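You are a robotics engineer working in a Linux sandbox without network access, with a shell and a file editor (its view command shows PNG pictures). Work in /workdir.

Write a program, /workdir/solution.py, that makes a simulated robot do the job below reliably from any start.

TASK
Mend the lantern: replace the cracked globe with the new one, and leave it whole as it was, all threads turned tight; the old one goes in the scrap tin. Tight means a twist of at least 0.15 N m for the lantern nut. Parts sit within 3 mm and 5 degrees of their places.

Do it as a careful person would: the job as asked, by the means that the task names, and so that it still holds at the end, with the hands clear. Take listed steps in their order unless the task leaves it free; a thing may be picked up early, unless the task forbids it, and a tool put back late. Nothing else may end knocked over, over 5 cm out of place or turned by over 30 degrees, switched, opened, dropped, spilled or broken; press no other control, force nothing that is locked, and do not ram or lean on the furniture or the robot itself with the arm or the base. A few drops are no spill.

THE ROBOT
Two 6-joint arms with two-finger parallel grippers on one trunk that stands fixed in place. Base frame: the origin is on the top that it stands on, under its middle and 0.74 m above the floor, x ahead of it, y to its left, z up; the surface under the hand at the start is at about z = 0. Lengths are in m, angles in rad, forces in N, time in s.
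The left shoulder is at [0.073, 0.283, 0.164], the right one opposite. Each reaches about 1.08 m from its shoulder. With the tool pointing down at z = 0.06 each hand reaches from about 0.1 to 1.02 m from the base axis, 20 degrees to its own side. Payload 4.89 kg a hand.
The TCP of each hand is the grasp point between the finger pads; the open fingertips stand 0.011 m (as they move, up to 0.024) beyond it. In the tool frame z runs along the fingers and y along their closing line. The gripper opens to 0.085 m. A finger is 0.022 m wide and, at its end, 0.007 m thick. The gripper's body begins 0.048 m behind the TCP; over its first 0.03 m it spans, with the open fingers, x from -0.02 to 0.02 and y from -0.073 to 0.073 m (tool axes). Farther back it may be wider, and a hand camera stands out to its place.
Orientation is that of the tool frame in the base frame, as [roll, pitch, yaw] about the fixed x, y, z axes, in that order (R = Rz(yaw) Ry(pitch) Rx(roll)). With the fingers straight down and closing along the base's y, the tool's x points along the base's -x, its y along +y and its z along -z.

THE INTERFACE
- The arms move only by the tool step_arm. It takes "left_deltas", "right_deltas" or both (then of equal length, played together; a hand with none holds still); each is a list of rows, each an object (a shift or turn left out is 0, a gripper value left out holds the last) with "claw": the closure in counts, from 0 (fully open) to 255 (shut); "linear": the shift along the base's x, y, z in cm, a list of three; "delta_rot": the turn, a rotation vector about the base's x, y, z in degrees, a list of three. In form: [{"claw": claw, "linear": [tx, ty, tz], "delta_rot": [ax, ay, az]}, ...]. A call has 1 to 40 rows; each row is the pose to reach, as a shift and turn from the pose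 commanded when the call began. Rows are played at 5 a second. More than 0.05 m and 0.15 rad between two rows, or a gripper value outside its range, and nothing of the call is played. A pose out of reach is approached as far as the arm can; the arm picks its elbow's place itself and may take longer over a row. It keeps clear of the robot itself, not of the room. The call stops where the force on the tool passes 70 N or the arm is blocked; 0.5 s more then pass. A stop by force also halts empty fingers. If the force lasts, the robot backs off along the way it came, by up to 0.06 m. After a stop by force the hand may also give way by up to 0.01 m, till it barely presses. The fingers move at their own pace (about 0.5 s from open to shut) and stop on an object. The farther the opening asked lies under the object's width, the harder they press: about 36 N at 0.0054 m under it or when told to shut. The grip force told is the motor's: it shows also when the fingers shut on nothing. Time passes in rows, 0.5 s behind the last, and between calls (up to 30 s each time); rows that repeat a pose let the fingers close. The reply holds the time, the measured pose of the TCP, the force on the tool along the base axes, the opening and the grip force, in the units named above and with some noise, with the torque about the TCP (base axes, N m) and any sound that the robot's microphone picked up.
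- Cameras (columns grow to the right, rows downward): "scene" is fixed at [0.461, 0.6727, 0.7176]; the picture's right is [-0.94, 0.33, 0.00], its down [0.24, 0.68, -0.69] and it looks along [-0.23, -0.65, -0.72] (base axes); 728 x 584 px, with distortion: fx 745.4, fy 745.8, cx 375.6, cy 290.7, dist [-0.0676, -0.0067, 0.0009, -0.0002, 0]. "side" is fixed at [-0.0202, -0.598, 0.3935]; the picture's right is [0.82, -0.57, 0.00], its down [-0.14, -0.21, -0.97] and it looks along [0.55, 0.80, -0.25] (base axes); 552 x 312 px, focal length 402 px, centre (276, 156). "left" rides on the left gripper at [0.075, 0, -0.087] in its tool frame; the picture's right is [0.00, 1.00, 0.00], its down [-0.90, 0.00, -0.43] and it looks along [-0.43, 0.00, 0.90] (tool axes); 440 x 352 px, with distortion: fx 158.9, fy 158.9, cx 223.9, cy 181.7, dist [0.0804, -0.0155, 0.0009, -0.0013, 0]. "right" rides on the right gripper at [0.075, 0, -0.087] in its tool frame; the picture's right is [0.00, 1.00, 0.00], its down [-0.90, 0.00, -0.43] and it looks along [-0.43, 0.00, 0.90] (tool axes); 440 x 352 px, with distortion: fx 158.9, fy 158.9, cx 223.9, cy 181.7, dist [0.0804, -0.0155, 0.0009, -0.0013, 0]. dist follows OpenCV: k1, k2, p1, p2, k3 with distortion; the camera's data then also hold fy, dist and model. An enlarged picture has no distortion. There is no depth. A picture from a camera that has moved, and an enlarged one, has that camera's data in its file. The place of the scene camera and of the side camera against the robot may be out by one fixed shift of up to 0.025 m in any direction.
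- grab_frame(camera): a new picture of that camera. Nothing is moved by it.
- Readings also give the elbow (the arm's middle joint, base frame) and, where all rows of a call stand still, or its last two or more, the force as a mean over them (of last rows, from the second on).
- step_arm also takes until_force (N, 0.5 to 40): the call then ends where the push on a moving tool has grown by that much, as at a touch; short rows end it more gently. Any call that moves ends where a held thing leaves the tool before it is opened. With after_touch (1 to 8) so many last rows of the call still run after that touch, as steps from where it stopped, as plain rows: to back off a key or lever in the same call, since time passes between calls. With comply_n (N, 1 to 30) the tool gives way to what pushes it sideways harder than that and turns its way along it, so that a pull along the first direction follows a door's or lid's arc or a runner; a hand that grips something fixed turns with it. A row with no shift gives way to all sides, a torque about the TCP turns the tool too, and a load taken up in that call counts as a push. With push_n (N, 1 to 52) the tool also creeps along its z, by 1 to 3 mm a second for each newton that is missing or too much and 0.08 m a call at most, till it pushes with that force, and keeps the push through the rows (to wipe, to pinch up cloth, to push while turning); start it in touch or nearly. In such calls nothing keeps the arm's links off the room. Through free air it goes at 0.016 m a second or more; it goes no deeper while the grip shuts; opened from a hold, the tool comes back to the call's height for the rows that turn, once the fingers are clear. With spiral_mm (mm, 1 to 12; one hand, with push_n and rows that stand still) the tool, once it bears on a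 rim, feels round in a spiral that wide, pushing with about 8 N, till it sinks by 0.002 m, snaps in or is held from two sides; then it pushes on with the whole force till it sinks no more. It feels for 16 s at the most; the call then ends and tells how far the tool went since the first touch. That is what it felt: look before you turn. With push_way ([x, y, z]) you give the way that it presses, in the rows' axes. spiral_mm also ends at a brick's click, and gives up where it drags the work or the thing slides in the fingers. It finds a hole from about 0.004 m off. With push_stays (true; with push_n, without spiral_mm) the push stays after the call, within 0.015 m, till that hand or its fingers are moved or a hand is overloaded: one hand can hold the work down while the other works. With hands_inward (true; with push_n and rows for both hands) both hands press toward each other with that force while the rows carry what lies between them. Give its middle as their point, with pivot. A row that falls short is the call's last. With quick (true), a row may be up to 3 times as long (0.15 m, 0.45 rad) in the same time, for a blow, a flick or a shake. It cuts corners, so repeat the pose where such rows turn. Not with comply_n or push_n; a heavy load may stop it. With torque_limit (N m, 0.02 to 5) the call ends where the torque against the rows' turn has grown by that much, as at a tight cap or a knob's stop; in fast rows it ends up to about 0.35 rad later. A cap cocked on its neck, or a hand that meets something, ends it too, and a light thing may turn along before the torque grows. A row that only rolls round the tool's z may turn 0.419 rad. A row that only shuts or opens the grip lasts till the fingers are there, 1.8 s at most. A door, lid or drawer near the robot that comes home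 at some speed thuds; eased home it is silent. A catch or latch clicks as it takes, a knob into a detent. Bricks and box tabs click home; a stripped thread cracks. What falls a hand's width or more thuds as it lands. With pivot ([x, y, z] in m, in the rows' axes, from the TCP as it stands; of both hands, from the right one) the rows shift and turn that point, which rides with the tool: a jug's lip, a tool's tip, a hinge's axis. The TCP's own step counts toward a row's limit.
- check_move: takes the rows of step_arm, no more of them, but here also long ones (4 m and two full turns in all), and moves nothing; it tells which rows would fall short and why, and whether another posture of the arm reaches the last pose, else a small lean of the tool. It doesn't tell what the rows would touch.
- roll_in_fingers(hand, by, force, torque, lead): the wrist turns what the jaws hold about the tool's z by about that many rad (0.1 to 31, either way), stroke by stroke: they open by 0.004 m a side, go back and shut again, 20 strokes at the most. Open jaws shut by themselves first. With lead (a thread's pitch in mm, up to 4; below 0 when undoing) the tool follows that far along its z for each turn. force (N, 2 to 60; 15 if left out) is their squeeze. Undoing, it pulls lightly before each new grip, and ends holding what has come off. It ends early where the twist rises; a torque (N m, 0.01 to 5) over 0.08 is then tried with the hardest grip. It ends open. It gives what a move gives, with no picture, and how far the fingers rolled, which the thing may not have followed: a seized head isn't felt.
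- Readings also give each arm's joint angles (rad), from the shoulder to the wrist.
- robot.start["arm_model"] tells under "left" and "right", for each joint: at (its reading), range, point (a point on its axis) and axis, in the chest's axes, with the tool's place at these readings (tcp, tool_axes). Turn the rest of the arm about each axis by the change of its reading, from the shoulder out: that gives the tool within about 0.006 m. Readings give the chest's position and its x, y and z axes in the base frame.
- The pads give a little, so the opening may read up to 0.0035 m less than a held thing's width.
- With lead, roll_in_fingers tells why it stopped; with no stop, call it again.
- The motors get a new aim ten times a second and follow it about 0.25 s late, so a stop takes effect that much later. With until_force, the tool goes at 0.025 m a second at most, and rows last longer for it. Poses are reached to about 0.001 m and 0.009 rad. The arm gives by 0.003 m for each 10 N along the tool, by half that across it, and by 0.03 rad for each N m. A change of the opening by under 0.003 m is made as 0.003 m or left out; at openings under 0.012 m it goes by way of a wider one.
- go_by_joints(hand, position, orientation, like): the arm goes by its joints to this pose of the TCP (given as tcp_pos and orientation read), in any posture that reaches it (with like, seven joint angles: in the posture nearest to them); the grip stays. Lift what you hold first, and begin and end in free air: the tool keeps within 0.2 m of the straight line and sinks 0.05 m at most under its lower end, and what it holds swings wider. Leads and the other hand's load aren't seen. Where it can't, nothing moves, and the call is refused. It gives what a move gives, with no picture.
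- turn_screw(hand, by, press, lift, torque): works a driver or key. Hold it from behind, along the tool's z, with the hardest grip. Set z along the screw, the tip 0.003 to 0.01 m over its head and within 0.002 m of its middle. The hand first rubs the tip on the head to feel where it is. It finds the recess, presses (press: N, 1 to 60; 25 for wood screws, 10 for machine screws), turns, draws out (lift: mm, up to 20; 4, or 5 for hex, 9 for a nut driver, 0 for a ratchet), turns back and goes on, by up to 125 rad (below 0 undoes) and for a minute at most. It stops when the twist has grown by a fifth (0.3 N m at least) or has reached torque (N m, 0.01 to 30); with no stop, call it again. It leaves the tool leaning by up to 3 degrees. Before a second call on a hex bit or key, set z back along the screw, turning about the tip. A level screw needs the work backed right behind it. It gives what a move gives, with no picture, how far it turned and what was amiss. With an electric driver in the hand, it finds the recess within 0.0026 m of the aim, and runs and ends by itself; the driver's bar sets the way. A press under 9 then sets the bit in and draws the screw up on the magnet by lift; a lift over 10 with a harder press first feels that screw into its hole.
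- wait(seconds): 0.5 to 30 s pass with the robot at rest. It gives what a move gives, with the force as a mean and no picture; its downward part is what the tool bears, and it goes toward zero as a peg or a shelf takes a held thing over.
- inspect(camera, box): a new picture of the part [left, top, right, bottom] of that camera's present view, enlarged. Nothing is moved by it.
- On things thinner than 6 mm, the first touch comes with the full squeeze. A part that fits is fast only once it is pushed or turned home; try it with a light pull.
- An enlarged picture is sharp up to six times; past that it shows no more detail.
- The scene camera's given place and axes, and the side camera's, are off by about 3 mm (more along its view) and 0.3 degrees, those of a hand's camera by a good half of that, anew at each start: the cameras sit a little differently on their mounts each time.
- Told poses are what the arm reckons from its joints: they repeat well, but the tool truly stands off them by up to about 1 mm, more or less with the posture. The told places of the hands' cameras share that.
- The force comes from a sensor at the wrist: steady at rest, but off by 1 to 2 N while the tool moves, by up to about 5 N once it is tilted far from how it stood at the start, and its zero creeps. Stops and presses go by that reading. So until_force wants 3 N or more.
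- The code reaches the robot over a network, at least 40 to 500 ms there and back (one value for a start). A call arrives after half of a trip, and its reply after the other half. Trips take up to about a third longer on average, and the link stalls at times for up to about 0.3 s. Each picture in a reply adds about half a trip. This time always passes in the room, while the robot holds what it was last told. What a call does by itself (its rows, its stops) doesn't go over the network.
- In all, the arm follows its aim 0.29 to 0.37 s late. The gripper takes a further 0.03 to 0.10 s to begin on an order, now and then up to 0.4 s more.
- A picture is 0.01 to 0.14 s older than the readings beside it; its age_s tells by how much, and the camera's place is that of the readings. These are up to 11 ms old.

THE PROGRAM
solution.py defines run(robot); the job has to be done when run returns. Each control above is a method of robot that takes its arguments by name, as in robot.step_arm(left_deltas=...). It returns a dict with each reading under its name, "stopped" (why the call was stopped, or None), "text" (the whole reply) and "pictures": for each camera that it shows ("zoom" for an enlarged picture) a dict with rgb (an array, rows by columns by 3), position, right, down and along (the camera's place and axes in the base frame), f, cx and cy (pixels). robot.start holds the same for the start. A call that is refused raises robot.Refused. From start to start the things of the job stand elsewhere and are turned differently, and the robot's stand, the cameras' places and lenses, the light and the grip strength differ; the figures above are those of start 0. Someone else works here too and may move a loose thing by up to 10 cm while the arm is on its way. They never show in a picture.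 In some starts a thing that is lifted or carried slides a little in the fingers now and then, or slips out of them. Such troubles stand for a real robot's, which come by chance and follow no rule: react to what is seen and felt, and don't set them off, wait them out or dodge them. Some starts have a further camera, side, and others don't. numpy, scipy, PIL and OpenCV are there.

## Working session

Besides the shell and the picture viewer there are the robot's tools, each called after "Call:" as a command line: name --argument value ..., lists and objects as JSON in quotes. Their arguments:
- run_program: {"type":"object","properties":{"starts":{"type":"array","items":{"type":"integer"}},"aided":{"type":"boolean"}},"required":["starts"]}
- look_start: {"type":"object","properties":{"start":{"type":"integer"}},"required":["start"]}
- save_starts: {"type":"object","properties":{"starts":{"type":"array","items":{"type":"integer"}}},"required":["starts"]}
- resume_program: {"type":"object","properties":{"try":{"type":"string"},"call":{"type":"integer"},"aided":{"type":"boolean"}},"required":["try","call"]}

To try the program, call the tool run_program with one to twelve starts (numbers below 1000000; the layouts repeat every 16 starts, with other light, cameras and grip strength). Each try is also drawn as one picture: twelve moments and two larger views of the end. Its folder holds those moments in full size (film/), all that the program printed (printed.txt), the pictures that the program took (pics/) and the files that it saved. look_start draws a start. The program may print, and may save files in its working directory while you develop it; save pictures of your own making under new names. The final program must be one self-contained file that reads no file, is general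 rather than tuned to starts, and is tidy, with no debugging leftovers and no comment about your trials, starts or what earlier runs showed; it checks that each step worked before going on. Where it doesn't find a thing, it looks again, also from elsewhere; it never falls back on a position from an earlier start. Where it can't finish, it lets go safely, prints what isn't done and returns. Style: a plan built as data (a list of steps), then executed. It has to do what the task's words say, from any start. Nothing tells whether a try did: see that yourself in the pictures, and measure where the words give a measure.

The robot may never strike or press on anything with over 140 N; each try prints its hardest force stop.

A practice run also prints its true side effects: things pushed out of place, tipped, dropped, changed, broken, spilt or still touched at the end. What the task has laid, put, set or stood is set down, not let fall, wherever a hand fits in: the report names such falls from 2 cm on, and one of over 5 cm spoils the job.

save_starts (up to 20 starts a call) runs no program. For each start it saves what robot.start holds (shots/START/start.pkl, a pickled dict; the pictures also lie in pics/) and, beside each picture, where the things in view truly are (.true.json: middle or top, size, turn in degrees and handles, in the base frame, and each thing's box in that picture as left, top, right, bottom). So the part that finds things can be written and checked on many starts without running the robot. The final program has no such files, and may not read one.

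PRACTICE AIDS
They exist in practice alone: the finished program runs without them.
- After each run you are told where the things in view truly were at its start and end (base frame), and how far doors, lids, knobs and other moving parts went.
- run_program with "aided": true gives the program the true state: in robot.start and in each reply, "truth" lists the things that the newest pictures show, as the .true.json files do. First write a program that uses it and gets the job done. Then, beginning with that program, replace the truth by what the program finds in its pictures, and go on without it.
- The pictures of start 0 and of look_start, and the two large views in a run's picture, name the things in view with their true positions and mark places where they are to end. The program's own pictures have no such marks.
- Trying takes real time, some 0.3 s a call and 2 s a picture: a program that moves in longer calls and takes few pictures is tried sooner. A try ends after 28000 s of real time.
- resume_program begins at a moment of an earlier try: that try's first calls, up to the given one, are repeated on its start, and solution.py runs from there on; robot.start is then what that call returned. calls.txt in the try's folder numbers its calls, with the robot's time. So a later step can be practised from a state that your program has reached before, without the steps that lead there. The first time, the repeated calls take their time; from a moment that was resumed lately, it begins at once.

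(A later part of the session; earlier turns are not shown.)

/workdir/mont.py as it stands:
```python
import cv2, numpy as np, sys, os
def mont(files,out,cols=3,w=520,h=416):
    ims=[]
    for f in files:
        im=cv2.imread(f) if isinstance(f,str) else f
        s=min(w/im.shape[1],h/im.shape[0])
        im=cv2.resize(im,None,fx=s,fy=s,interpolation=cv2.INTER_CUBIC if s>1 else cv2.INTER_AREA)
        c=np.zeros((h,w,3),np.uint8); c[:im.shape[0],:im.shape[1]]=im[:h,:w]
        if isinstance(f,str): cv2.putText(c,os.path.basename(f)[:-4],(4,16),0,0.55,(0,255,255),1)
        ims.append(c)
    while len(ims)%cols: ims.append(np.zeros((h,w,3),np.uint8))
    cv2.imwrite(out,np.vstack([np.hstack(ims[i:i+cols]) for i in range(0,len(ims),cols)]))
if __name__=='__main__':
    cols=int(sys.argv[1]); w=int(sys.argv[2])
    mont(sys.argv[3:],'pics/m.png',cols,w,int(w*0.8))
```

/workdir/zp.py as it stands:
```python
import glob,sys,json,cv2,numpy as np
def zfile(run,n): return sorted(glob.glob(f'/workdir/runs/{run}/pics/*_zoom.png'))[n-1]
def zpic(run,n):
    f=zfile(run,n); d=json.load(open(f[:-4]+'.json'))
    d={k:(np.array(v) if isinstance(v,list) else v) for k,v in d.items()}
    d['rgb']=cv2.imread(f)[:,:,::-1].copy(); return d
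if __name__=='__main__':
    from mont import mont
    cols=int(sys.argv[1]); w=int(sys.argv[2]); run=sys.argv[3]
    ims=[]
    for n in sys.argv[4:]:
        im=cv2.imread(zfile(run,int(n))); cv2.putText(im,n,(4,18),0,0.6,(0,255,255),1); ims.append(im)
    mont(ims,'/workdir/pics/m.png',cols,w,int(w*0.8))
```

Call:
run_program --starts '[16,17,18,20,21,22,23,26,27,28,29,31]' --aided true

```text
start 16: the program ran to its end; ended at 868 s after 419 calls; force stops 0; side effects: none; picture: runs/013_start16/film.png
truly, at the start (base frame, m): lantern tank middle [0.344, 0.1, 0.086], turned -87.0 degrees; globe middle [0.353, 0.223, 0.057], turned -146.0 degrees; lantern hood middle [0.344, 0.1, 0.17], turned -87.0 degrees; lantern nut middle [0.341, 0.148, 0.155], turned -87.0 degrees; lantern nut middle [0.347, 0.052, 0.155], turned -87.0 degrees; cracked globe middle [0.344, 0.1, 0.097], turned -87.0 degrees; scrap tin top [0.331, -0.097, 0.016], turned -89.0 degrees; right fifth garden window middle [0.83, 0.468, 0.229], turned to 0.0 degrees (shut 0.0, open 70.0); lantern leaflet middle [0.586, 0.045, 0.133], turned -94.0 degrees; left sixth garden window middle [0.83, -0.119, 0.229], turned to 0.0 degrees (shut 0.0, open 70.0); scrap tin middle [0.331, -0.097, 0.025], turned -89.0 degrees
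truly, at the end (base frame, m): lantern tank middle [0.344, 0.1, 0.086], turned -87.0 degrees; globe middle [0.344, 0.099, 0.097], turned -172.0 degrees; lantern hood middle [0.344, 0.1, 0.17], turned -87.0 degrees; lantern nut middle [0.265, 0.234, 0.02], turned 157.0 degrees; lantern nut middle [0.347, 0.052, 0.155], turned 32.0 degrees; cracked globe middle [0.33, -0.097, 0.061], turned -44.0 degrees; scrap tin top [0.331, -0.097, 0.016], turned -89.0 degrees; lantern work board middle [0.307, 0.112, 0.006], turned -89.0 degrees; right sixth garden window middle [0.83, -0.632, 0.229], turned to 0.0 degrees (shut 0.0, open 70.0)
truly, parts that move: right fifth garden window turns from 0 (shut) to 70 (open) degrees: 0 at the start, 0 to 0 on the way, 0 at the end; left sixth garden window turns from 0 (shut) to 70 (open) degrees: 0 at the start, 0 to 0 on the way, 0 at the end; right sixth garden window turns from 0 (shut) to 70 (open) degrees: 0 at the start, 0 to 0 on the way, 0 at the end
[341] Trying to set the second nut on its rod: the lantern isn't where it seemed to be.
[354] Trying to set the second nut on its rod: the lantern isn't where it seemed to be.
[367] Trying to set the second nut on its rod: the lantern isn't where it seemed to be.
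[380] Trying to set the second nut on its rod: the lantern isn't where it seemed to be.
[393] Trying to set the second nut on its rod: the lantern isn't where it seemed to be.
[406] Trying to set the second nut on its rod: the lantern isn't where it seemed to be.
[419] Not done: set the second nut on its rod; screw the second nut down; tighten the first nut; tighten the second nut; see that the cracked globe is still in the tin; take the hand away.
sim time 868.1 calls 419 pictures 142 cpu 28

start 17: the program ran to its end; ended at 765 s after 294 calls; force stops 0; side effects: none; picture: runs/013_start17/film.png
truly, at the start (base frame, m): lantern tank middle [0.373, -0.008, 0.086], turned -110.0 degrees; globe middle [0.404, 0.181, 0.057], turned -8.0 degrees; lantern hood middle [0.373, -0.008, 0.17], turned -110.0 degrees; lantern nut middle [0.389, 0.037, 0.155], turned -110.0 degrees; lantern nut middle [0.357, -0.054, 0.155], turned -110.0 degrees; cracked globe middle [0.373, -0.008, 0.097], turned -110.0 degrees; scrap tin top [0.358, -0.173, 0.016], turned -93.0 degrees; right fifth garden window middle [0.88, 0.418, 0.229], turned to 0.0 degrees (shut 0.0, open 70.0); lantern leaflet middle [0.655, -0.049, 0.133], turned -87.0 degrees; scrap tin middle [0.358, -0.173, 0.025], turned -93.0 degrees; left sixth garden window middle [0.88, -0.169, 0.229], turned to 0.0 degrees (shut 0.0, open 70.0)
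truly, at the end (base frame, m): lantern tank middle [0.373, -0.009, 0.086], turned -109.0 degrees; globe middle [0.373, -0.009, 0.097], turned -72.0 degrees; lantern hood middle [0.33, 0.276, 0.038], turned -180.0 degrees; lantern nut middle [0.29, 0.196, 0.02], turned -97.0 degrees; lantern nut middle [0.27, 0.116, 0.02], turned -165.0 degrees; cracked globe middle [0.357, -0.177, 0.061], turned -45.0 degrees; scrap tin top [0.358, -0.173, 0.016], turned -93.0 degrees; lantern work board middle [0.35, 0.038, 0.006], turned -93.0 degrees; scrap tin middle [0.358, -0.173, 0.025], turned -93.0 degrees; lantern leaflet middle [0.655, -0.049, 0.133], turned -87.0 degrees
truly, parts that move: right fifth garden window turns from 0 (shut) to 70 (open) degrees: 0 at the start, 0 to 0 on the way, 0 at the end; left sixth garden window turns from 0 (shut) to 70 (open) degrees: 0 at the start, 0 to 0 on the way, 0 at the end
[222] Trying to seat the new globe: the lantern isn't where it seemed to be.
[236] Trying to seat the new globe: the lantern isn't where it seemed to be.
[250] Trying to seat the new globe: the lantern isn't where it seemed to be.
[264] Trying to seat the new globe: the lantern isn't where it seemed to be.
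[278] Trying to seat the new globe: the lantern isn't where it seemed to be.
[292] Trying to seat the new globe: the lantern isn't where it seemed to be.
[294] Not done: seat the new globe; put the hood back; set the first nut on its rod; screw the first nut down; set the second nut on its rod; screw the second nut down; tighten the first nut; tighten the second nut; see that the cracked globe is still in the tin; take the hand away.
sim time 764.5 calls 294 pictures 106 cpu 26

start 18: the program ran to its end; ended at 869 s after 393 calls; force stops 0; side effects: none; picture: runs/013_start18/film.png
truly, at the start (base frame, m): lantern tank middle [0.341, 0.049, 0.086], turned -119.0 degrees; globe middle [0.391, 0.187, 0.057], turned 105.0 degrees; lantern hood middle [0.341, 0.049, 0.17], turned -119.0 degrees; lantern nut middle [0.364, 0.091, 0.155], turned -119.0 degrees; lantern nut middle [0.317, 0.007, 0.155], turned -119.0 degrees; cracked globe middle [0.341, 0.049, 0.097], turned -119.0 degrees; scrap tin top [0.321, -0.147, 0.016], turned -92.0 degrees; left sixth garden window middle [0.83, -0.118, 0.229], turned to 0.0 degrees (shut 0.0, open 70.0); lantern leaflet middle [0.599, 0.096, 0.133], turned -91.0 degrees; right fifth garden window middle [0.83, 0.468, 0.229], turned to 0.0 degrees (shut 0.0, open 70.0); scrap tin middle [0.321, -0.147, 0.025], turned -92.0 degrees
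truly, at the end (base frame, m): lantern tank middle [0.34, 0.048, 0.086], turned -119.0 degrees; globe middle [0.341, 0.048, 0.097], turned 45.0 degrees; lantern hood middle [0.341, 0.048, 0.17], turned -119.0 degrees; lantern nut middle [0.368, 0.201, 0.02], turned -23.0 degrees; lantern nut middle [0.316, 0.006, 0.156], turned -162.0 degrees; cracked globe middle [0.322, -0.146, 0.061], turned -45.0 degrees; scrap tin top [0.321, -0.147, 0.016], turned -92.0 degrees; lantern leaflet middle [0.599, 0.096, 0.133], turned -91.0 degrees; lantern work board middle [0.307, 0.063, 0.006], turned -92.0 degrees; right sixth garden window middle [0.83, -0.632, 0.229], turned to 0.0 degrees (shut 0.0, open 70.0)
truly, parts that move: left sixth garden window turns from 0 (shut) to 70 (open) degrees: 0 at the start, 0 to 0 on the way, 0 at the end; right fifth garden window turns from 0 (shut) to 70 (open) degrees: 0 at the start, 0 to 0 on the way, 0 at the end; right sixth garden window turns from 0 (shut) to 70 (open) degrees: 0 at the start, 0 to 0 on the way, 0 at the end
[315] Trying to set the second nut on its rod: the lantern isn't where it seemed to be.
[328] Trying to set the second nut on its rod: the lantern isn't where it seemed to be.
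[341] Trying to set the second nut on its rod: the lantern isn't where it seemed to be.
[354] Trying to set the second nut on its rod: the lantern isn't where it seemed to be.
[367] Trying to set the second nut on its rod: the lantern isn't where it seemed to be.
[380] Trying to set the second nut on its rod: the lantern isn't where it seemed to be.
[393] Not done: set the second nut on its rod; screw the second nut down; tighten the first nut; tighten the second nut; see that the cracked globe is still in the tin; take the hand away.
sim time 868.5 calls 393 pictures 140 cpu 37

start 20: the program ran to its end; ended at 647 s after 286 calls; force stops 0; side effects: none; picture: runs/013_start20/film.png
truly, at the start (base frame, m): lantern tank middle [0.295, 0.047, 0.086], turned -103.0 degrees; globe middle [0.284, 0.182, 0.057], turned -59.0 degrees; lantern hood middle [0.295, 0.047, 0.17], turned -103.0 degrees; lantern nut middle [0.306, 0.094, 0.155], turned -103.0 degrees; lantern nut middle [0.284, 0.0, 0.155], turned -103.0 degrees; cracked globe middle [0.295, 0.047, 0.097], turned -103.0 degrees; scrap tin top [0.303, -0.163, 0.016], turned -125.0 degrees; lantern leaflet middle [0.586, -0.073, 0.133], turned -93.0 degrees; left sixth garden window middle [0.83, -0.218, 0.229], turned to 0.0 degrees (shut 0.0, open 70.0); right fifth garden window middle [0.83, 0.368, 0.229], turned to 0.0 degrees (shut 0.0, open 70.0); scrap tin middle [0.303, -0.163, 0.025], turned -125.0 degrees; lantern work board middle [0.307, -0.031, 0.006], turned -90.0 degrees
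truly, at the end (base frame, m): lantern tank middle [0.295, 0.047, 0.086], turned -103.0 degrees; globe middle [0.295, 0.047, 0.097], turned -132.0 degrees; lantern hood middle [0.384, -0.271, 0.038], turned -120.0 degrees; lantern nut middle [0.263, -0.292, 0.02], turned -54.0 degrees; lantern nut middle [0.383, 0.229, 0.02], turned 66.0 degrees; cracked globe middle [0.302, -0.165, 0.061], turned -42.0 degrees; scrap tin top [0.303, -0.163, 0.016], turned -125.0 degrees; lantern work board middle [0.307, -0.031, 0.006], turned -90.0 degrees; scrap tin middle [0.303, -0.163, 0.025], turned -125.0 degrees; lantern leaflet middle [0.586, -0.073, 0.133], turned -93.0 degrees; left sixth garden window middle [0.83, -0.218, 0.229], turned to 0.0 degrees (shut 0.0, open 70.0)
truly, parts that move: left sixth garden window turns from 0 (shut) to 70 (open) degrees: 0 at the start, 0 to 0 on the way, 0 at the end; right fifth garden window turns from 0 (shut) to 70 (open) degrees: 0 at the start, 0 to 0 on the way, 0 at the end
[214] Trying to seat the new globe: the lantern isn't where it seemed to be.
[228] Trying to seat the new globe: the lantern isn't where it seemed to be.
[242] Trying to seat the new globe: the lantern isn't where it seemed to be.
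[256] Trying to seat the new globe: the lantern isn't where it seemed to be.
[270] Trying to seat the new globe: the lantern isn't where it seemed to be.
[284] Trying to seat the new globe: the lantern isn't where it seemed to be.
[286] Not done: seat the new globe; put the hood back; set the first nut on its rod; screw the first nut down; set the second nut on its rod; screw the second nut down; tighten the first nut; tighten the second nut; see that the cracked globe is still in the tin; take the hand away.
sim time 646.9 calls 286 pictures 102 cpu 40

start 21: the program ran to its end; ended at 1069 s after 418 calls; force stops 0; side effects: none; picture: runs/013_start21/film.png
truly, at the start (base frame, m): lantern tank middle [0.354, 0.235, 0.086], turned -123.0 degrees; globe middle [0.353, 0.393, 0.057], turned -63.0 degrees; lantern hood middle [0.355, 0.235, 0.17], turned -123.0 degrees; lantern nut middle [0.38, 0.276, 0.155], turned -123.0 degrees; lantern nut middle [0.328, 0.195, 0.155], turned -123.0 degrees; cracked globe middle [0.354, 0.235, 0.097], turned -123.0 degrees; scrap tin top [0.384, -0.007, 0.016], turned -91.0 degrees; right sixth garden window middle [0.88, -0.482, 0.229], turned to 0.0 degrees (shut 0.0, open 70.0)
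truly, at the end (base frame, m): lantern tank middle [0.353, 0.235, 0.086], turned -123.0 degrees; globe middle [0.353, 0.234, 0.097], turned -141.0 degrees; lantern hood middle [0.353, 0.235, 0.17], turned -123.0 degrees; lantern nut middle [0.406, 0.382, 0.02], turned 135.0 degrees; lantern nut middle [0.327, 0.195, 0.155], turned -18.0 degrees; cracked globe middle [0.382, -0.006, 0.061], turned -45.0 degrees; scrap tin top [0.384, -0.007, 0.016], turned -91.0 degrees; right sixth garden window middle [0.88, -0.482, 0.229], turned to 0.0 degrees (shut 0.0, open 70.0); lantern work board middle [0.366, 0.203, 0.006], turned -90.0 degrees; lantern leaflet middle [0.663, 0.207, 0.133], turned -92.0 degrees
truly, parts that move: right sixth garden window turns from 0 (shut) to 70 (open) degrees: 0 at the start, 0 to 0 on the way, 0 at the end
[40] Trying to unscrew the first nut: the lantern isn't where it seemed to be.
[339] Trying to set the second nut on its rod: the lantern isn't where it seemed to be.
[352] Trying to set the second nut on its rod: the lantern isn't where it seemed to be.
[365] Trying to set the second nut on its rod: the lantern isn't where it seemed to be.
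[378] Trying to set the second nut on its rod: the lantern isn't where it seemed to be.
[391] Trying to set the second nut on its rod: the lantern isn't where it seemed to be.
[404] Trying to set the second nut on its rod: the lantern isn't where it seemed to be.
[418] Not done: set the second nut on its rod; screw the second nut down; tighten the first nut; tighten the second nut; see that the cracked globe is still in the tin; take the hand away.
sim time 1068.8 calls 418 pictures 151 cpu 29

start 22: the program ran to its end; ended at 905 s after 449 calls; force stops 0; side effects: none; picture: runs/013_start22/film.png
truly, at the start (base frame, m): lantern tank middle [0.268, 0.025, 0.086], turned -82.0 degrees; globe middle [0.385, 0.15, 0.057], turned 85.0 degrees; lantern hood middle [0.268, 0.025, 0.17], turned -82.0 degrees; lantern nut middle [0.261, 0.073, 0.155], turned -82.0 degrees; lantern nut middle [0.275, -0.022, 0.155], turned -82.0 degrees; cracked globe middle [0.268, 0.025, 0.097], turned -82.0 degrees; scrap tin top [0.336, -0.153, 0.016], turned -90.0 degrees; left sixth garden window middle [0.83, -0.118, 0.229], turned to 0.0 degrees (shut 0.0, open 70.0); lantern leaflet middle [0.594, 0.028, 0.133], turned -83.0 degrees; scrap tin middle [0.336, -0.153, 0.025], turned -90.0 degrees; right fifth garden window middle [0.83, 0.468, 0.229], turned to 0.0 degrees (shut 0.0, open 70.0)
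truly, at the end (base frame, m): lantern tank middle [0.269, 0.025, 0.086], turned -82.0 degrees; globe middle [0.268, 0.025, 0.097], turned 49.0 degrees; lantern hood middle [0.269, 0.025, 0.17], turned -82.0 degrees; lantern nut middle [0.315, 0.264, 0.02], turned -35.0 degrees; lantern nut middle [0.276, -0.022, 0.155], turned -75.0 degrees; cracked globe middle [0.335, -0.154, 0.061], turned -30.0 degrees; scrap tin top [0.336, -0.153, 0.016], turned -90.0 degrees; right sixth garden window middle [0.83, -0.632, 0.229], turned to 0.0 degrees (shut 0.0, open 70.0); lantern work board middle [0.315, 0.057, 0.006], turned -90.0 degrees
truly, parts that move: left sixth garden window turns from 0 (shut) to 70 (open) degrees: 0 at the start, 0 to 0 on the way, 0 at the end; right fifth garden window turns from 0 (shut) to 70 (open) degrees: 0 at the start, 0 to 0 on the way, 0 at the end; right sixth garden window turns from 0 (shut) to 70 (open) degrees: 0 at the start, 0 to 0 on the way, 0 at the end
[314] Trying to set the second nut on its rod: stopped in row 7 (left hand): the held thing left the tool.
[343] Trying to set the second nut on its rod: the second nut isn't where it seemed to be.
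[369] Trying to set the second nut on its rod: the second nut isn't where it seemed to be.
[395] Trying to set the second nut on its rod: the second nut isn't where it seemed to be.
[421] Trying to set the second nut on its rod: the second nut isn't where it seemed to be.
[447] Trying to set the second nut on its rod: the second nut isn't where it seemed to be.
[449] Not done: set the second nut on its rod; screw the second nut down; tighten the first nut; tighten the second nut; see that the cracked globe is still in the tin; take the hand away.
sim time 905.4 calls 449 pictures 134 cpu 37

start 23: the program ran to its end; ended at 794 s after 337 calls; force stops 0; side effects: none; picture: runs/013_start23/film.png
truly, at the start (base frame, m): lantern tank middle [0.286, 0.122, 0.086], turned -106.0 degrees; globe middle [0.326, 0.256, 0.057], turned 73.0 degrees; lantern hood middle [0.286, 0.122, 0.17], turned -106.0 degrees; lantern nut middle [0.299, 0.168, 0.155], turned -106.0 degrees; lantern nut middle [0.272, 0.076, 0.155], turned -106.0 degrees; cracked globe middle [0.286, 0.122, 0.097], turned -106.0 degrees; scrap tin top [0.316, -0.108, 0.016], turned -92.0 degrees; left sixth garden window middle [0.83, -0.069, 0.229], turned to 0.0 degrees (shut 0.0, open 70.0); lantern leaflet middle [0.569, 0.179, 0.133], turned -92.0 degrees; right fifth garden window middle [0.83, 0.518, 0.229], turned to 0.0 degrees (shut 0.0, open 70.0); scrap tin middle [0.316, -0.108, 0.025], turned -92.0 degrees
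truly, at the end (base frame, m): lantern tank middle [0.286, 0.122, 0.086], turned -106.0 degrees; globe middle [0.286, 0.122, 0.097], turned 29.0 degrees; lantern hood middle [0.285, 0.361, 0.038], turned 150.0 degrees; lantern nut middle [0.205, -0.019, 0.02], turned 44.0 degrees; lantern nut middle [0.385, 0.362, 0.02], turned -43.0 degrees; cracked globe middle [0.312, -0.108, 0.061], turned -42.0 degrees; scrap tin top [0.316, -0.108, 0.016], turned -92.0 degrees; lantern work board middle [0.304, 0.103, 0.006], turned -92.0 degrees; right sixth garden window middle [0.83, -0.582, 0.229], turned to 0.0 degrees (shut 0.0, open 70.0); lantern leaflet middle [0.569, 0.179, 0.133], turned -92.0 degrees; scrap tin middle [0.316, -0.108, 0.025], turned -92.0 degrees
truly, parts that move: left sixth garden window turns from 0 (shut) to 70 (open) degrees: 0 at the start, 0 to 0 on the way, 0 at the end; right fifth garden window turns from 0 (shut) to 70 (open) degrees: 0 at the start, 0 to 0 on the way, 0 at the end; right sixth garden window turns from 0 (shut) to 70 (open) degrees: 0 at the start, 0 to 0 on the way, 0 at the end
[265] Trying to seat the new globe: the lantern isn't where it seemed to be.
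[279] Trying to seat the new globe: the lantern isn't where it seemed to be.
[293] Trying to seat the new globe: the lantern isn't where it seemed to be.
[307] Trying to seat the new globe: the lantern isn't where it seemed to be.
[321] Trying to seat the new globe: the lantern isn't where it seemed to be.
[335] Trying to seat the new globe: the lantern isn't where it seemed to be.
[337] Not done: seat the new globe; put the hood back; set the first nut on its rod; screw the first nut down; set the second nut on its rod; screw the second nut down; tighten the first nut; tighten the second nut; see that the cracked globe is still in the tin; take the hand away.
sim time 793.6 calls 337 pictures 106 cpu 28

start 26: the program ran to its end; ended at 411 s after 189 calls; force stops 0; side effects: none; picture: runs/013_start26/film.png
truly, at the start (base frame, m): lantern tank middle [0.309, 0.091, 0.086], turned -120.0 degrees; globe middle [0.441, 0.058, 0.057], turned -94.0 degrees; lantern hood middle [0.309, 0.091, 0.17], turned -120.0 degrees; lantern nut middle [0.333, 0.133, 0.155], turned -120.0 degrees; lantern nut middle [0.285, 0.049, 0.155], turned -120.0 degrees; cracked globe middle [0.309, 0.091, 0.097], turned -120.0 degrees; scrap tin top [0.375, -0.112, 0.016], turned -90.0 degrees; lantern leaflet middle [0.625, 0.015, 0.133], turned -90.0 degrees; right fifth garden window middle [0.88, 0.518, 0.229], turned to 0.0 degrees (shut 0.0, open 70.0); scrap tin middle [0.375, -0.112, 0.025], turned -90.0 degrees; left sixth garden window middle [0.88, -0.068, 0.229], turned to 0.0 degrees (shut 0.0, open 70.0)
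truly, at the end (base frame, m): lantern tank middle [0.308, 0.09, 0.086], turned -120.0 degrees; globe middle [0.441, 0.058, 0.057], turned -94.0 degrees; lantern hood middle [0.308, 0.09, 0.17], turned -120.0 degrees; lantern nut middle [0.331, 0.132, 0.155], turned -120.0 degrees; lantern nut middle [0.284, 0.049, 0.161], turned -55.0 degrees; cracked globe middle [0.308, 0.091, 0.097], turned -120.0 degrees; scrap tin top [0.375, -0.112, 0.016], turned -90.0 degrees; lantern work board middle [0.356, 0.098, 0.006], turned -90.0 degrees; scrap tin middle [0.375, -0.112, 0.025], turned -90.0 degrees; right sixth garden window middle [0.88, -0.582, 0.229], turned to 0.0 degrees (shut 0.0, open 70.0); lantern leaflet middle [0.625, 0.015, 0.133], turned -90.0 degrees
truly, parts that move: right fifth garden window turns from 0 (shut) to 70 (open) degrees: 0 at the start, 0 to 0 on the way, 0 at the end; left sixth garden window turns from 0 (shut) to 70 (open) degrees: 0 at the start, 0 to 0 on the way, 0 at the end; right sixth garden window turns from 0 (shut) to 70 (open) degrees: 0 at the start, 0 to 0 on the way, 0 at the end
[68] Trying to unscrew the first nut: stopped in row 4 (left hand): the held thing left the tool.
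[93] Trying to unscrew the first nut: the first nut is stuck.
[116] Trying to unscrew the first nut: the first nut is stuck.
[139] Trying to unscrew the first nut: the first nut is stuck.
[162] Trying to unscrew the first nut: the first nut is stuck.
[185] Trying to unscrew the first nut: the first nut is stuck.
[189] Not done: unscrew the first nut; put the first nut aside; unscrew the second nut; put the second nut aside; put the hood aside; put the cracked globe in the tin; seat the new globe; put the hood back; set the first nut on its rod; screw the first nut down; set the second nut on its rod; screw the second nut down; tighten the first nut; tighten the second nut; see that the cracked globe is still in the tin; take the hand away.
sim time 410.9 calls 189 pictures 60 cpu 38

start 27: the program ran to its end; ended at 853 s after 410 calls; force stops 0; side effects: none; picture: runs/013_start27/film.png
truly, at the start (base frame, m): lantern tank middle [0.274, -0.025, 0.086], turned -60.0 degrees; globe middle [0.309, 0.2, 0.057], turned -20.0 degrees; lantern hood middle [0.274, -0.025, 0.17], turned -60.0 degrees; lantern nut middle [0.25, 0.016, 0.155], turned -60.0 degrees; lantern nut middle [0.298, -0.067, 0.155], turned -60.0 degrees; cracked globe middle [0.274, -0.025, 0.097], turned -60.0 degrees; scrap tin top [0.33, -0.24, 0.016], turned -90.0 degrees; left sixth garden window middle [0.83, -0.219, 0.229], turned to 0.0 degrees (shut 0.0, open 70.0); lantern leaflet middle [0.601, 0.02, 0.133], turned -93.0 degrees; scrap tin middle [0.33, -0.24, 0.025], turned -90.0 degrees
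truly, at the end (base frame, m): lantern tank middle [0.275, -0.025, 0.086], turned -60.0 degrees; globe middle [0.275, -0.025, 0.097], turned -36.0 degrees; lantern hood middle [0.275, -0.025, 0.17], turned -60.0 degrees; lantern nut middle [0.268, 0.131, 0.02], turned 136.0 degrees; lantern nut middle [0.298, -0.066, 0.155], turned -104.0 degrees; cracked globe middle [0.329, -0.241, 0.061], turned -46.0 degrees; scrap tin top [0.33, -0.24, 0.016], turned -90.0 degrees; lantern work board middle [0.31, -0.03, 0.006], turned -90.0 degrees; left sixth garden window middle [0.83, -0.219, 0.229], turned to 0.0 degrees (shut 0.0, open 70.0)
truly, parts that move: left sixth garden window turns from 0 (shut) to 70 (open) degrees: 0 at the start, 0 to 0 on the way, 0 at the end
[206] Trying to seat the new globe: the new globe didn't come to rest at the right height.
[332] Trying to set the second nut on its rod: the lantern isn't where it seemed to be.
[345] Trying to set the second nut on its rod: the lantern isn't where it seemed to be.
[358] Trying to set the second nut on its rod: the lantern isn't where it seemed to be.
[371] Trying to set the second nut on its rod: the lantern isn't where it seemed to be.
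[384] Trying to set the second nut on its rod: the lantern isn't where it seemed to be.
[397] Trying to set the second nut on its rod: the lantern isn't where it seemed to be.
[410] Not done: set the second nut on its rod; screw the second nut down; tighten the first nut; tighten the second nut; see that the cracked globe is still in the tin; take the hand away.
sim time 853.4 calls 410 pictures 145 cpu 28

start 28: the program ran to its end; ended at 855 s after 394 calls; force stops 0; side effects: none; picture: runs/013_start28/film.png
truly, at the start (base frame, m): lantern tank middle [0.325, 0.197, 0.086], turned -66.0 degrees; globe middle [0.369, 0.339, 0.057], turned 63.0 degrees; lantern hood middle [0.325, 0.197, 0.17], turned -66.0 degrees; lantern nut middle [0.306, 0.241, 0.155], turned -66.0 degrees; lantern nut middle [0.345, 0.153, 0.155], turned -66.0 degrees; cracked globe middle [0.325, 0.197, 0.097], turned -66.0 degrees; scrap tin top [0.374, -0.031, 0.016], turned -92.0 degrees; right sixth garden window middle [0.88, -0.532, 0.229], turned to 0.0 degrees (shut 0.0, open 70.0); left sixth garden window middle [0.88, -0.018, 0.229], turned to 0.0 degrees (shut 0.0, open 70.0)
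truly, at the end (base frame, m): lantern tank middle [0.326, 0.197, 0.086], turned -67.0 degrees; globe middle [0.326, 0.196, 0.097], turned 56.0 degrees; lantern hood middle [0.326, 0.197, 0.17], turned -67.0 degrees; lantern nut middle [0.382, 0.338, 0.02], turned -45.0 degrees; lantern nut middle [0.345, 0.153, 0.155], turned -131.0 degrees; cracked globe middle [0.37, -0.031, 0.061], turned -45.0 degrees; scrap tin top [0.374, -0.031, 0.016], turned -92.0 degrees; lantern work board middle [0.361, 0.179, 0.006], turned -92.0 degrees; right sixth garden window middle [0.88, -0.532, 0.229], turned to 0.0 degrees (shut 0.0, open 70.0); lantern leaflet middle [0.644, 0.181, 0.133], turned -94.0 degrees
truly, parts that move: right sixth garden window turns from 0 (shut) to 70 (open) degrees: 0 at the start, 0 to 0 on the way, 0 at the end; left sixth garden window turns from 0 (shut) to 70 (open) degrees: 0 at the start, 0 to 0 on the way, 0 at the end
[316] Trying to set the second nut on its rod: the lantern isn't where it seemed to be.
[329] Trying to set the second nut on its rod: the lantern isn't where it seemed to be.
[342] Trying to set the second nut on its rod: the lantern isn't where it seemed to be.
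[355] Trying to set the second nut on its rod: the lantern isn't where it seemed to be.
[368] Trying to set the second nut on its rod: the lantern isn't where it seemed to be.
[381] Trying to set the second nut on its rod: the lantern isn't where it seemed to be.
[394] Not done: set the second nut on its rod; screw the second nut down; tighten the first nut; tighten the second nut; see that the cracked globe is still in the tin; take the hand away.
sim time 854.5 calls 394 pictures 140 cpu 35

start 29: the program ran to its end; ended at 850 s after 393 calls; force stops 0; side effects: none; picture: runs/013_start29/film.png
truly, at the start (base frame, m): lantern tank middle [0.336, 0.108, 0.086], turned -55.0 degrees; globe middle [0.372, 0.265, 0.057], turned -75.0 degrees; lantern hood middle [0.336, 0.108, 0.17], turned -55.0 degrees; lantern nut middle [0.309, 0.148, 0.155], turned -55.0 degrees; lantern nut middle [0.363, 0.069, 0.155], turned -55.0 degrees; cracked globe middle [0.336, 0.108, 0.097], turned -55.0 degrees; scrap tin top [0.368, -0.105, 0.016], turned -92.0 degrees; lantern leaflet middle [0.65, 0.148, 0.133], turned -84.0 degrees; scrap tin middle [0.368, -0.105, 0.025], turned -92.0 degrees; right fifth garden window middle [0.88, 0.518, 0.229], turned to 0.0 degrees (shut 0.0, open 70.0)
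truly, at the end (base frame, m): lantern tank middle [0.336, 0.108, 0.086], turned -55.0 degrees; globe middle [0.336, 0.108, 0.097], turned -100.0 degrees; lantern hood middle [0.337, 0.109, 0.17], turned -55.0 degrees; lantern nut middle [0.412, 0.242, 0.02], turned -45.0 degrees; lantern nut middle [0.364, 0.069, 0.155], turned -116.0 degrees; cracked globe middle [0.367, -0.106, 0.061], turned -45.0 degrees; scrap tin top [0.368, -0.105, 0.016], turned -92.0 degrees; lantern leaflet middle [0.65, 0.148, 0.133], turned -84.0 degrees; lantern work board middle [0.357, 0.106, 0.006], turned -92.0 degrees; right sixth garden window middle [0.88, -0.582, 0.229], turned to 0.0 degrees (shut 0.0, open 70.0)
truly, parts that move: right fifth garden window turns from 0 (shut) to 70 (open) degrees: 0 at the start, 0 to 0 on the way, 0 at the end; right sixth garden window turns from 0 (shut) to 70 (open) degrees: 0 at the start, 0 to 0 on the way, 0 at the end
[315] Trying to set the second nut on its rod: the lantern isn't where it seemed to be.
[328] Trying to set the second nut on its rod: the lantern isn't where it seemed to be.
[341] Trying to set the second nut on its rod: the lantern isn't where it seemed to be.
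[354] Trying to set the second nut on its rod: the lantern isn't where it seemed to be.
[367] Trying to set the second nut on its rod: the lantern isn't where it seemed to be.
[380] Trying to set the second nut on its rod: the lantern isn't where it seemed to be.
[393] Not done: set the second nut on its rod; screw the second nut down; tighten the first nut; tighten the second nut; see that the cracked globe is still in the tin; take the hand away.
sim time 850.0 calls 393 pictures 140 cpu 38

start 31: the program ran to its end; ended at 745 s after 608 calls; force stops 0; side effects: lantern old is still touched; picture: runs/013_start31/film.png
truly, at the start (base frame, m): lantern tank middle [0.234, 0.197, 0.086], turned -86.0 degrees; globe middle [0.268, 0.328, 0.057], turned -169.0 degrees; lantern hood middle [0.234, 0.197, 0.17], turned -86.0 degrees; lantern nut middle [0.231, 0.245, 0.155], turned -86.0 degrees; lantern nut middle [0.238, 0.149, 0.155], turned -86.0 degrees; cracked globe middle [0.234, 0.197, 0.097], turned -86.0 degrees; scrap tin top [0.274, -0.037, 0.016], turned -92.0 degrees; left sixth garden window middle [0.78, -0.019, 0.229], turned to 0.0 degrees (shut 0.0, open 70.0); lantern leaflet middle [0.564, 0.191, 0.133], turned -90.0 degrees; right fifth garden window middle [0.78, 0.568, 0.229], turned to 0.0 degrees (shut 0.0, open 70.0); scrap tin middle [0.274, -0.037, 0.025], turned -92.0 degrees
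truly, at the end (base frame, m): lantern tank middle [0.234, 0.197, 0.086], turned -86.0 degrees; globe middle [0.268, 0.328, 0.057], turned -169.0 degrees; lantern hood middle [0.201, 0.074, 0.038], turned -150.0 degrees; lantern nut middle [0.341, 0.094, 0.02], turned 113.0 degrees; lantern nut middle [0.322, 0.435, 0.02], turned 75.0 degrees; cracked globe middle [0.355, 0.375, 0.208], turned -15.0 degrees; scrap tin top [0.274, -0.037, 0.016], turned -92.0 degrees; lantern leaflet middle [0.564, 0.191, 0.133], turned -90.0 degrees; right sixth garden window middle [0.78, -0.532, 0.229], turned to 0.0 degrees (shut 0.0, open 70.0); lantern work board middle [0.26, 0.173, 0.006], turned -92.0 degrees
truly, parts that move: left sixth garden window turns from 0 (shut) to 70 (open) degrees: 0 at the start, 0 to 0 on the way, 0 at the end; right fifth garden window turns from 0 (shut) to 70 (open) degrees: 0 at the start, 0 to 0 on the way, 0 at the end; right sixth garden window turns from 0 (shut) to 70 (open) degrees: 0 at the start, 0 to 0 on the way, 0 at the end
[216] Trying to put the cracked globe in the tin: the cracked globe didn't come to rest at the right height.
[224] Trying to put the cracked globe in the tin: the cracked globe met something on its way down.
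[232] Trying to put the cracked globe in the tin: the cracked globe met something on its way down.
[240] Trying to put the cracked globe in the tin: the cracked globe met something on its way down.
[248] Trying to put the cracked globe in the tin: the cracked globe met something on its way down.
[256] Trying to put the cracked globe in the tin: the cracked globe met something on its way down.
[309] Trying to let go: the cracked globe met something on its way down.
[362] Trying to let go: the cracked globe doesn't lie in the fingers as it should.
[421] Trying to let go: the cracked globe met something on its way down.
[484] Trying to let go: the hand finds no room.
[546] Trying to let go: the hand finds no room.
[608] Trying to let go: the hand finds no room.
[608] Not done: put the cracked globe in the tin; seat the new globe; put the hood back; set the first nut on its rod; screw the first nut down; set the second nut on its rod; screw the second nut down; tighten the first nut; tighten the second nut; see that the cracked globe is still in the tin; take the hand away.
sim time 728.7 calls 608 pictures 75 cpu 22
```

```bash
cd /workdir && for s in 16 17 18 20 21 22 23 26 27 28 29 31; do echo "== $s: $(grep 'spot lantern' runs/013_start$s/log.txt | head -24 | sed -E 's/.*-> (T|F).*\) \[([0-9.]*).*/\1\2/' | tr '\n' ' ')"; done; for s in 16 17 21 20; do grep -B1 "spot lantern . -> False" runs/013_start$s/log.txt | grep picture | head -2; done
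```

```text
== 16: T0.64 T0.51 T0.47 T0.93 T0.73 T0.61 T0.69 T0.65 T0.61 T0.6 F T0.69 F T0.68 F T0.68 F T0.69 F T0.7 F T0.69 F T0.68 
== 17: T0.58 T0.5 F0.37 T0.64 F0.39 T0.67 T0.4 T0.85 F0.33 T0.73 F0.28 T0.73 F0.34 T0.73 F0.29 T0.74 F0.28 T0.74 F0.31 T0.74 F0.27 T0.73 F0.33 T0.73 
== 18: T0.63 T0.53 T0.46 T0.88 T0.6 T0.53 T0.65 T0.55 T0.54 T0.56 F T0.64 F T0.64 F T0.64 F T0.63 F T0.63 F T0.63 F T0.63 
== 20: T0.63 T0.51 T0.48 T0.92 F0.27 T0.74 F0.32 T0.73 F0.26 T0.72 F0.27 T0.73 F0.27 T0.72 F0.29 T0.73 F0.29 T0.73 F0.29 T0.73 F0.27 T0.72 F0.26 T0.73 
== 21: T0.6 F0.37 T0.61 F0.39 T0.61 F0.4 T0.6 F0.39 T0.59 F0.39 T0.61 T0.4 T0.45 T0.93 T0.72 T0.57 T0.69 T0.62 T0.57 T0.58 F T0.64 F T0.64 
== 22: T0.57 T0.52 T0.47 T0.87 F0.34 T0.69 T0.63 T0.56 T0.68 T0.61 T0.52 T0.5 
== 23: T0.65 T0.53 T0.43 T0.9 F0.29 T0.77 F0.29 T0.78 F0.31 T0.78 F0.3 T0.78 F0.29 T0.77 F0.29 T0.77 F0.29 T0.77 F0.28 T0.78 F0.3 T0.78 F0.29 T0.77 
== 26: T0.53 T0.44 T0.42 T0.43 T0.42 T0.44 T0.43 
== 27: T0.62 T0.52 T0.45 T0.92 T0.92 T0.74 T0.6 T0.64 T0.61 T0.48 T0.5 F T0.65 F T0.67 F T0.65 F T0.67 F T0.68 F T0.67 F 
== 28: T0.63 T0.54 T0.52 T0.93 T0.76 T0.64 T0.65 T0.63 T0.59 T0.58 F T0.67 F T0.66 F0.12 T0.67 F T0.67 F T0.67 F T0.68 F T0.67 
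== 29: T0.63 T0.5 T0.51 T0.92 T0.71 T0.59 T0.64 T0.53 T0.52 T0.52 F T0.66 F T0.67 F T0.67 F T0.67 F T0.69 F T0.68 F T0.67 
== 31: T0.65 T0.54 T0.52 
[ 331  704.6]    picture 103 [153, 120, 294, 233]
[ 335  712.2]    picture 105 [153, 121, 294, 233]
[  80  223.2]    picture 28 [153, 120, 293, 233]
[  84  233.4]    picture 30 [153, 120, 294, 233]
[  30   55.8]    picture 10 [139, 38, 308, 174]
[  34   66.6]    picture 12 [139, 39, 308, 174]
[ 204  490.9]    picture 67 [146, 84, 300, 207]
[ 208  499.1]    picture 69 [147, 84, 300, 206]
```

```bash
cd /workdir && python3 - <<'E'
from zp import *
from mont import mont
ims=[]
for r,n in (('013_start16',103),('013_start17',28),('013_start21',10),('013_start20',67),('013_start20',68),('013_start26',10)):
    im=cv2.imread(zfile(r,n)); cv2.putText(im,f'{r[4:]} {n}',(4,18),0,0.6,(0,255,255),1); ims.append(im)
mont(ims,'pics/m.png',3,520,416)
E
```

```text
(no output)
```

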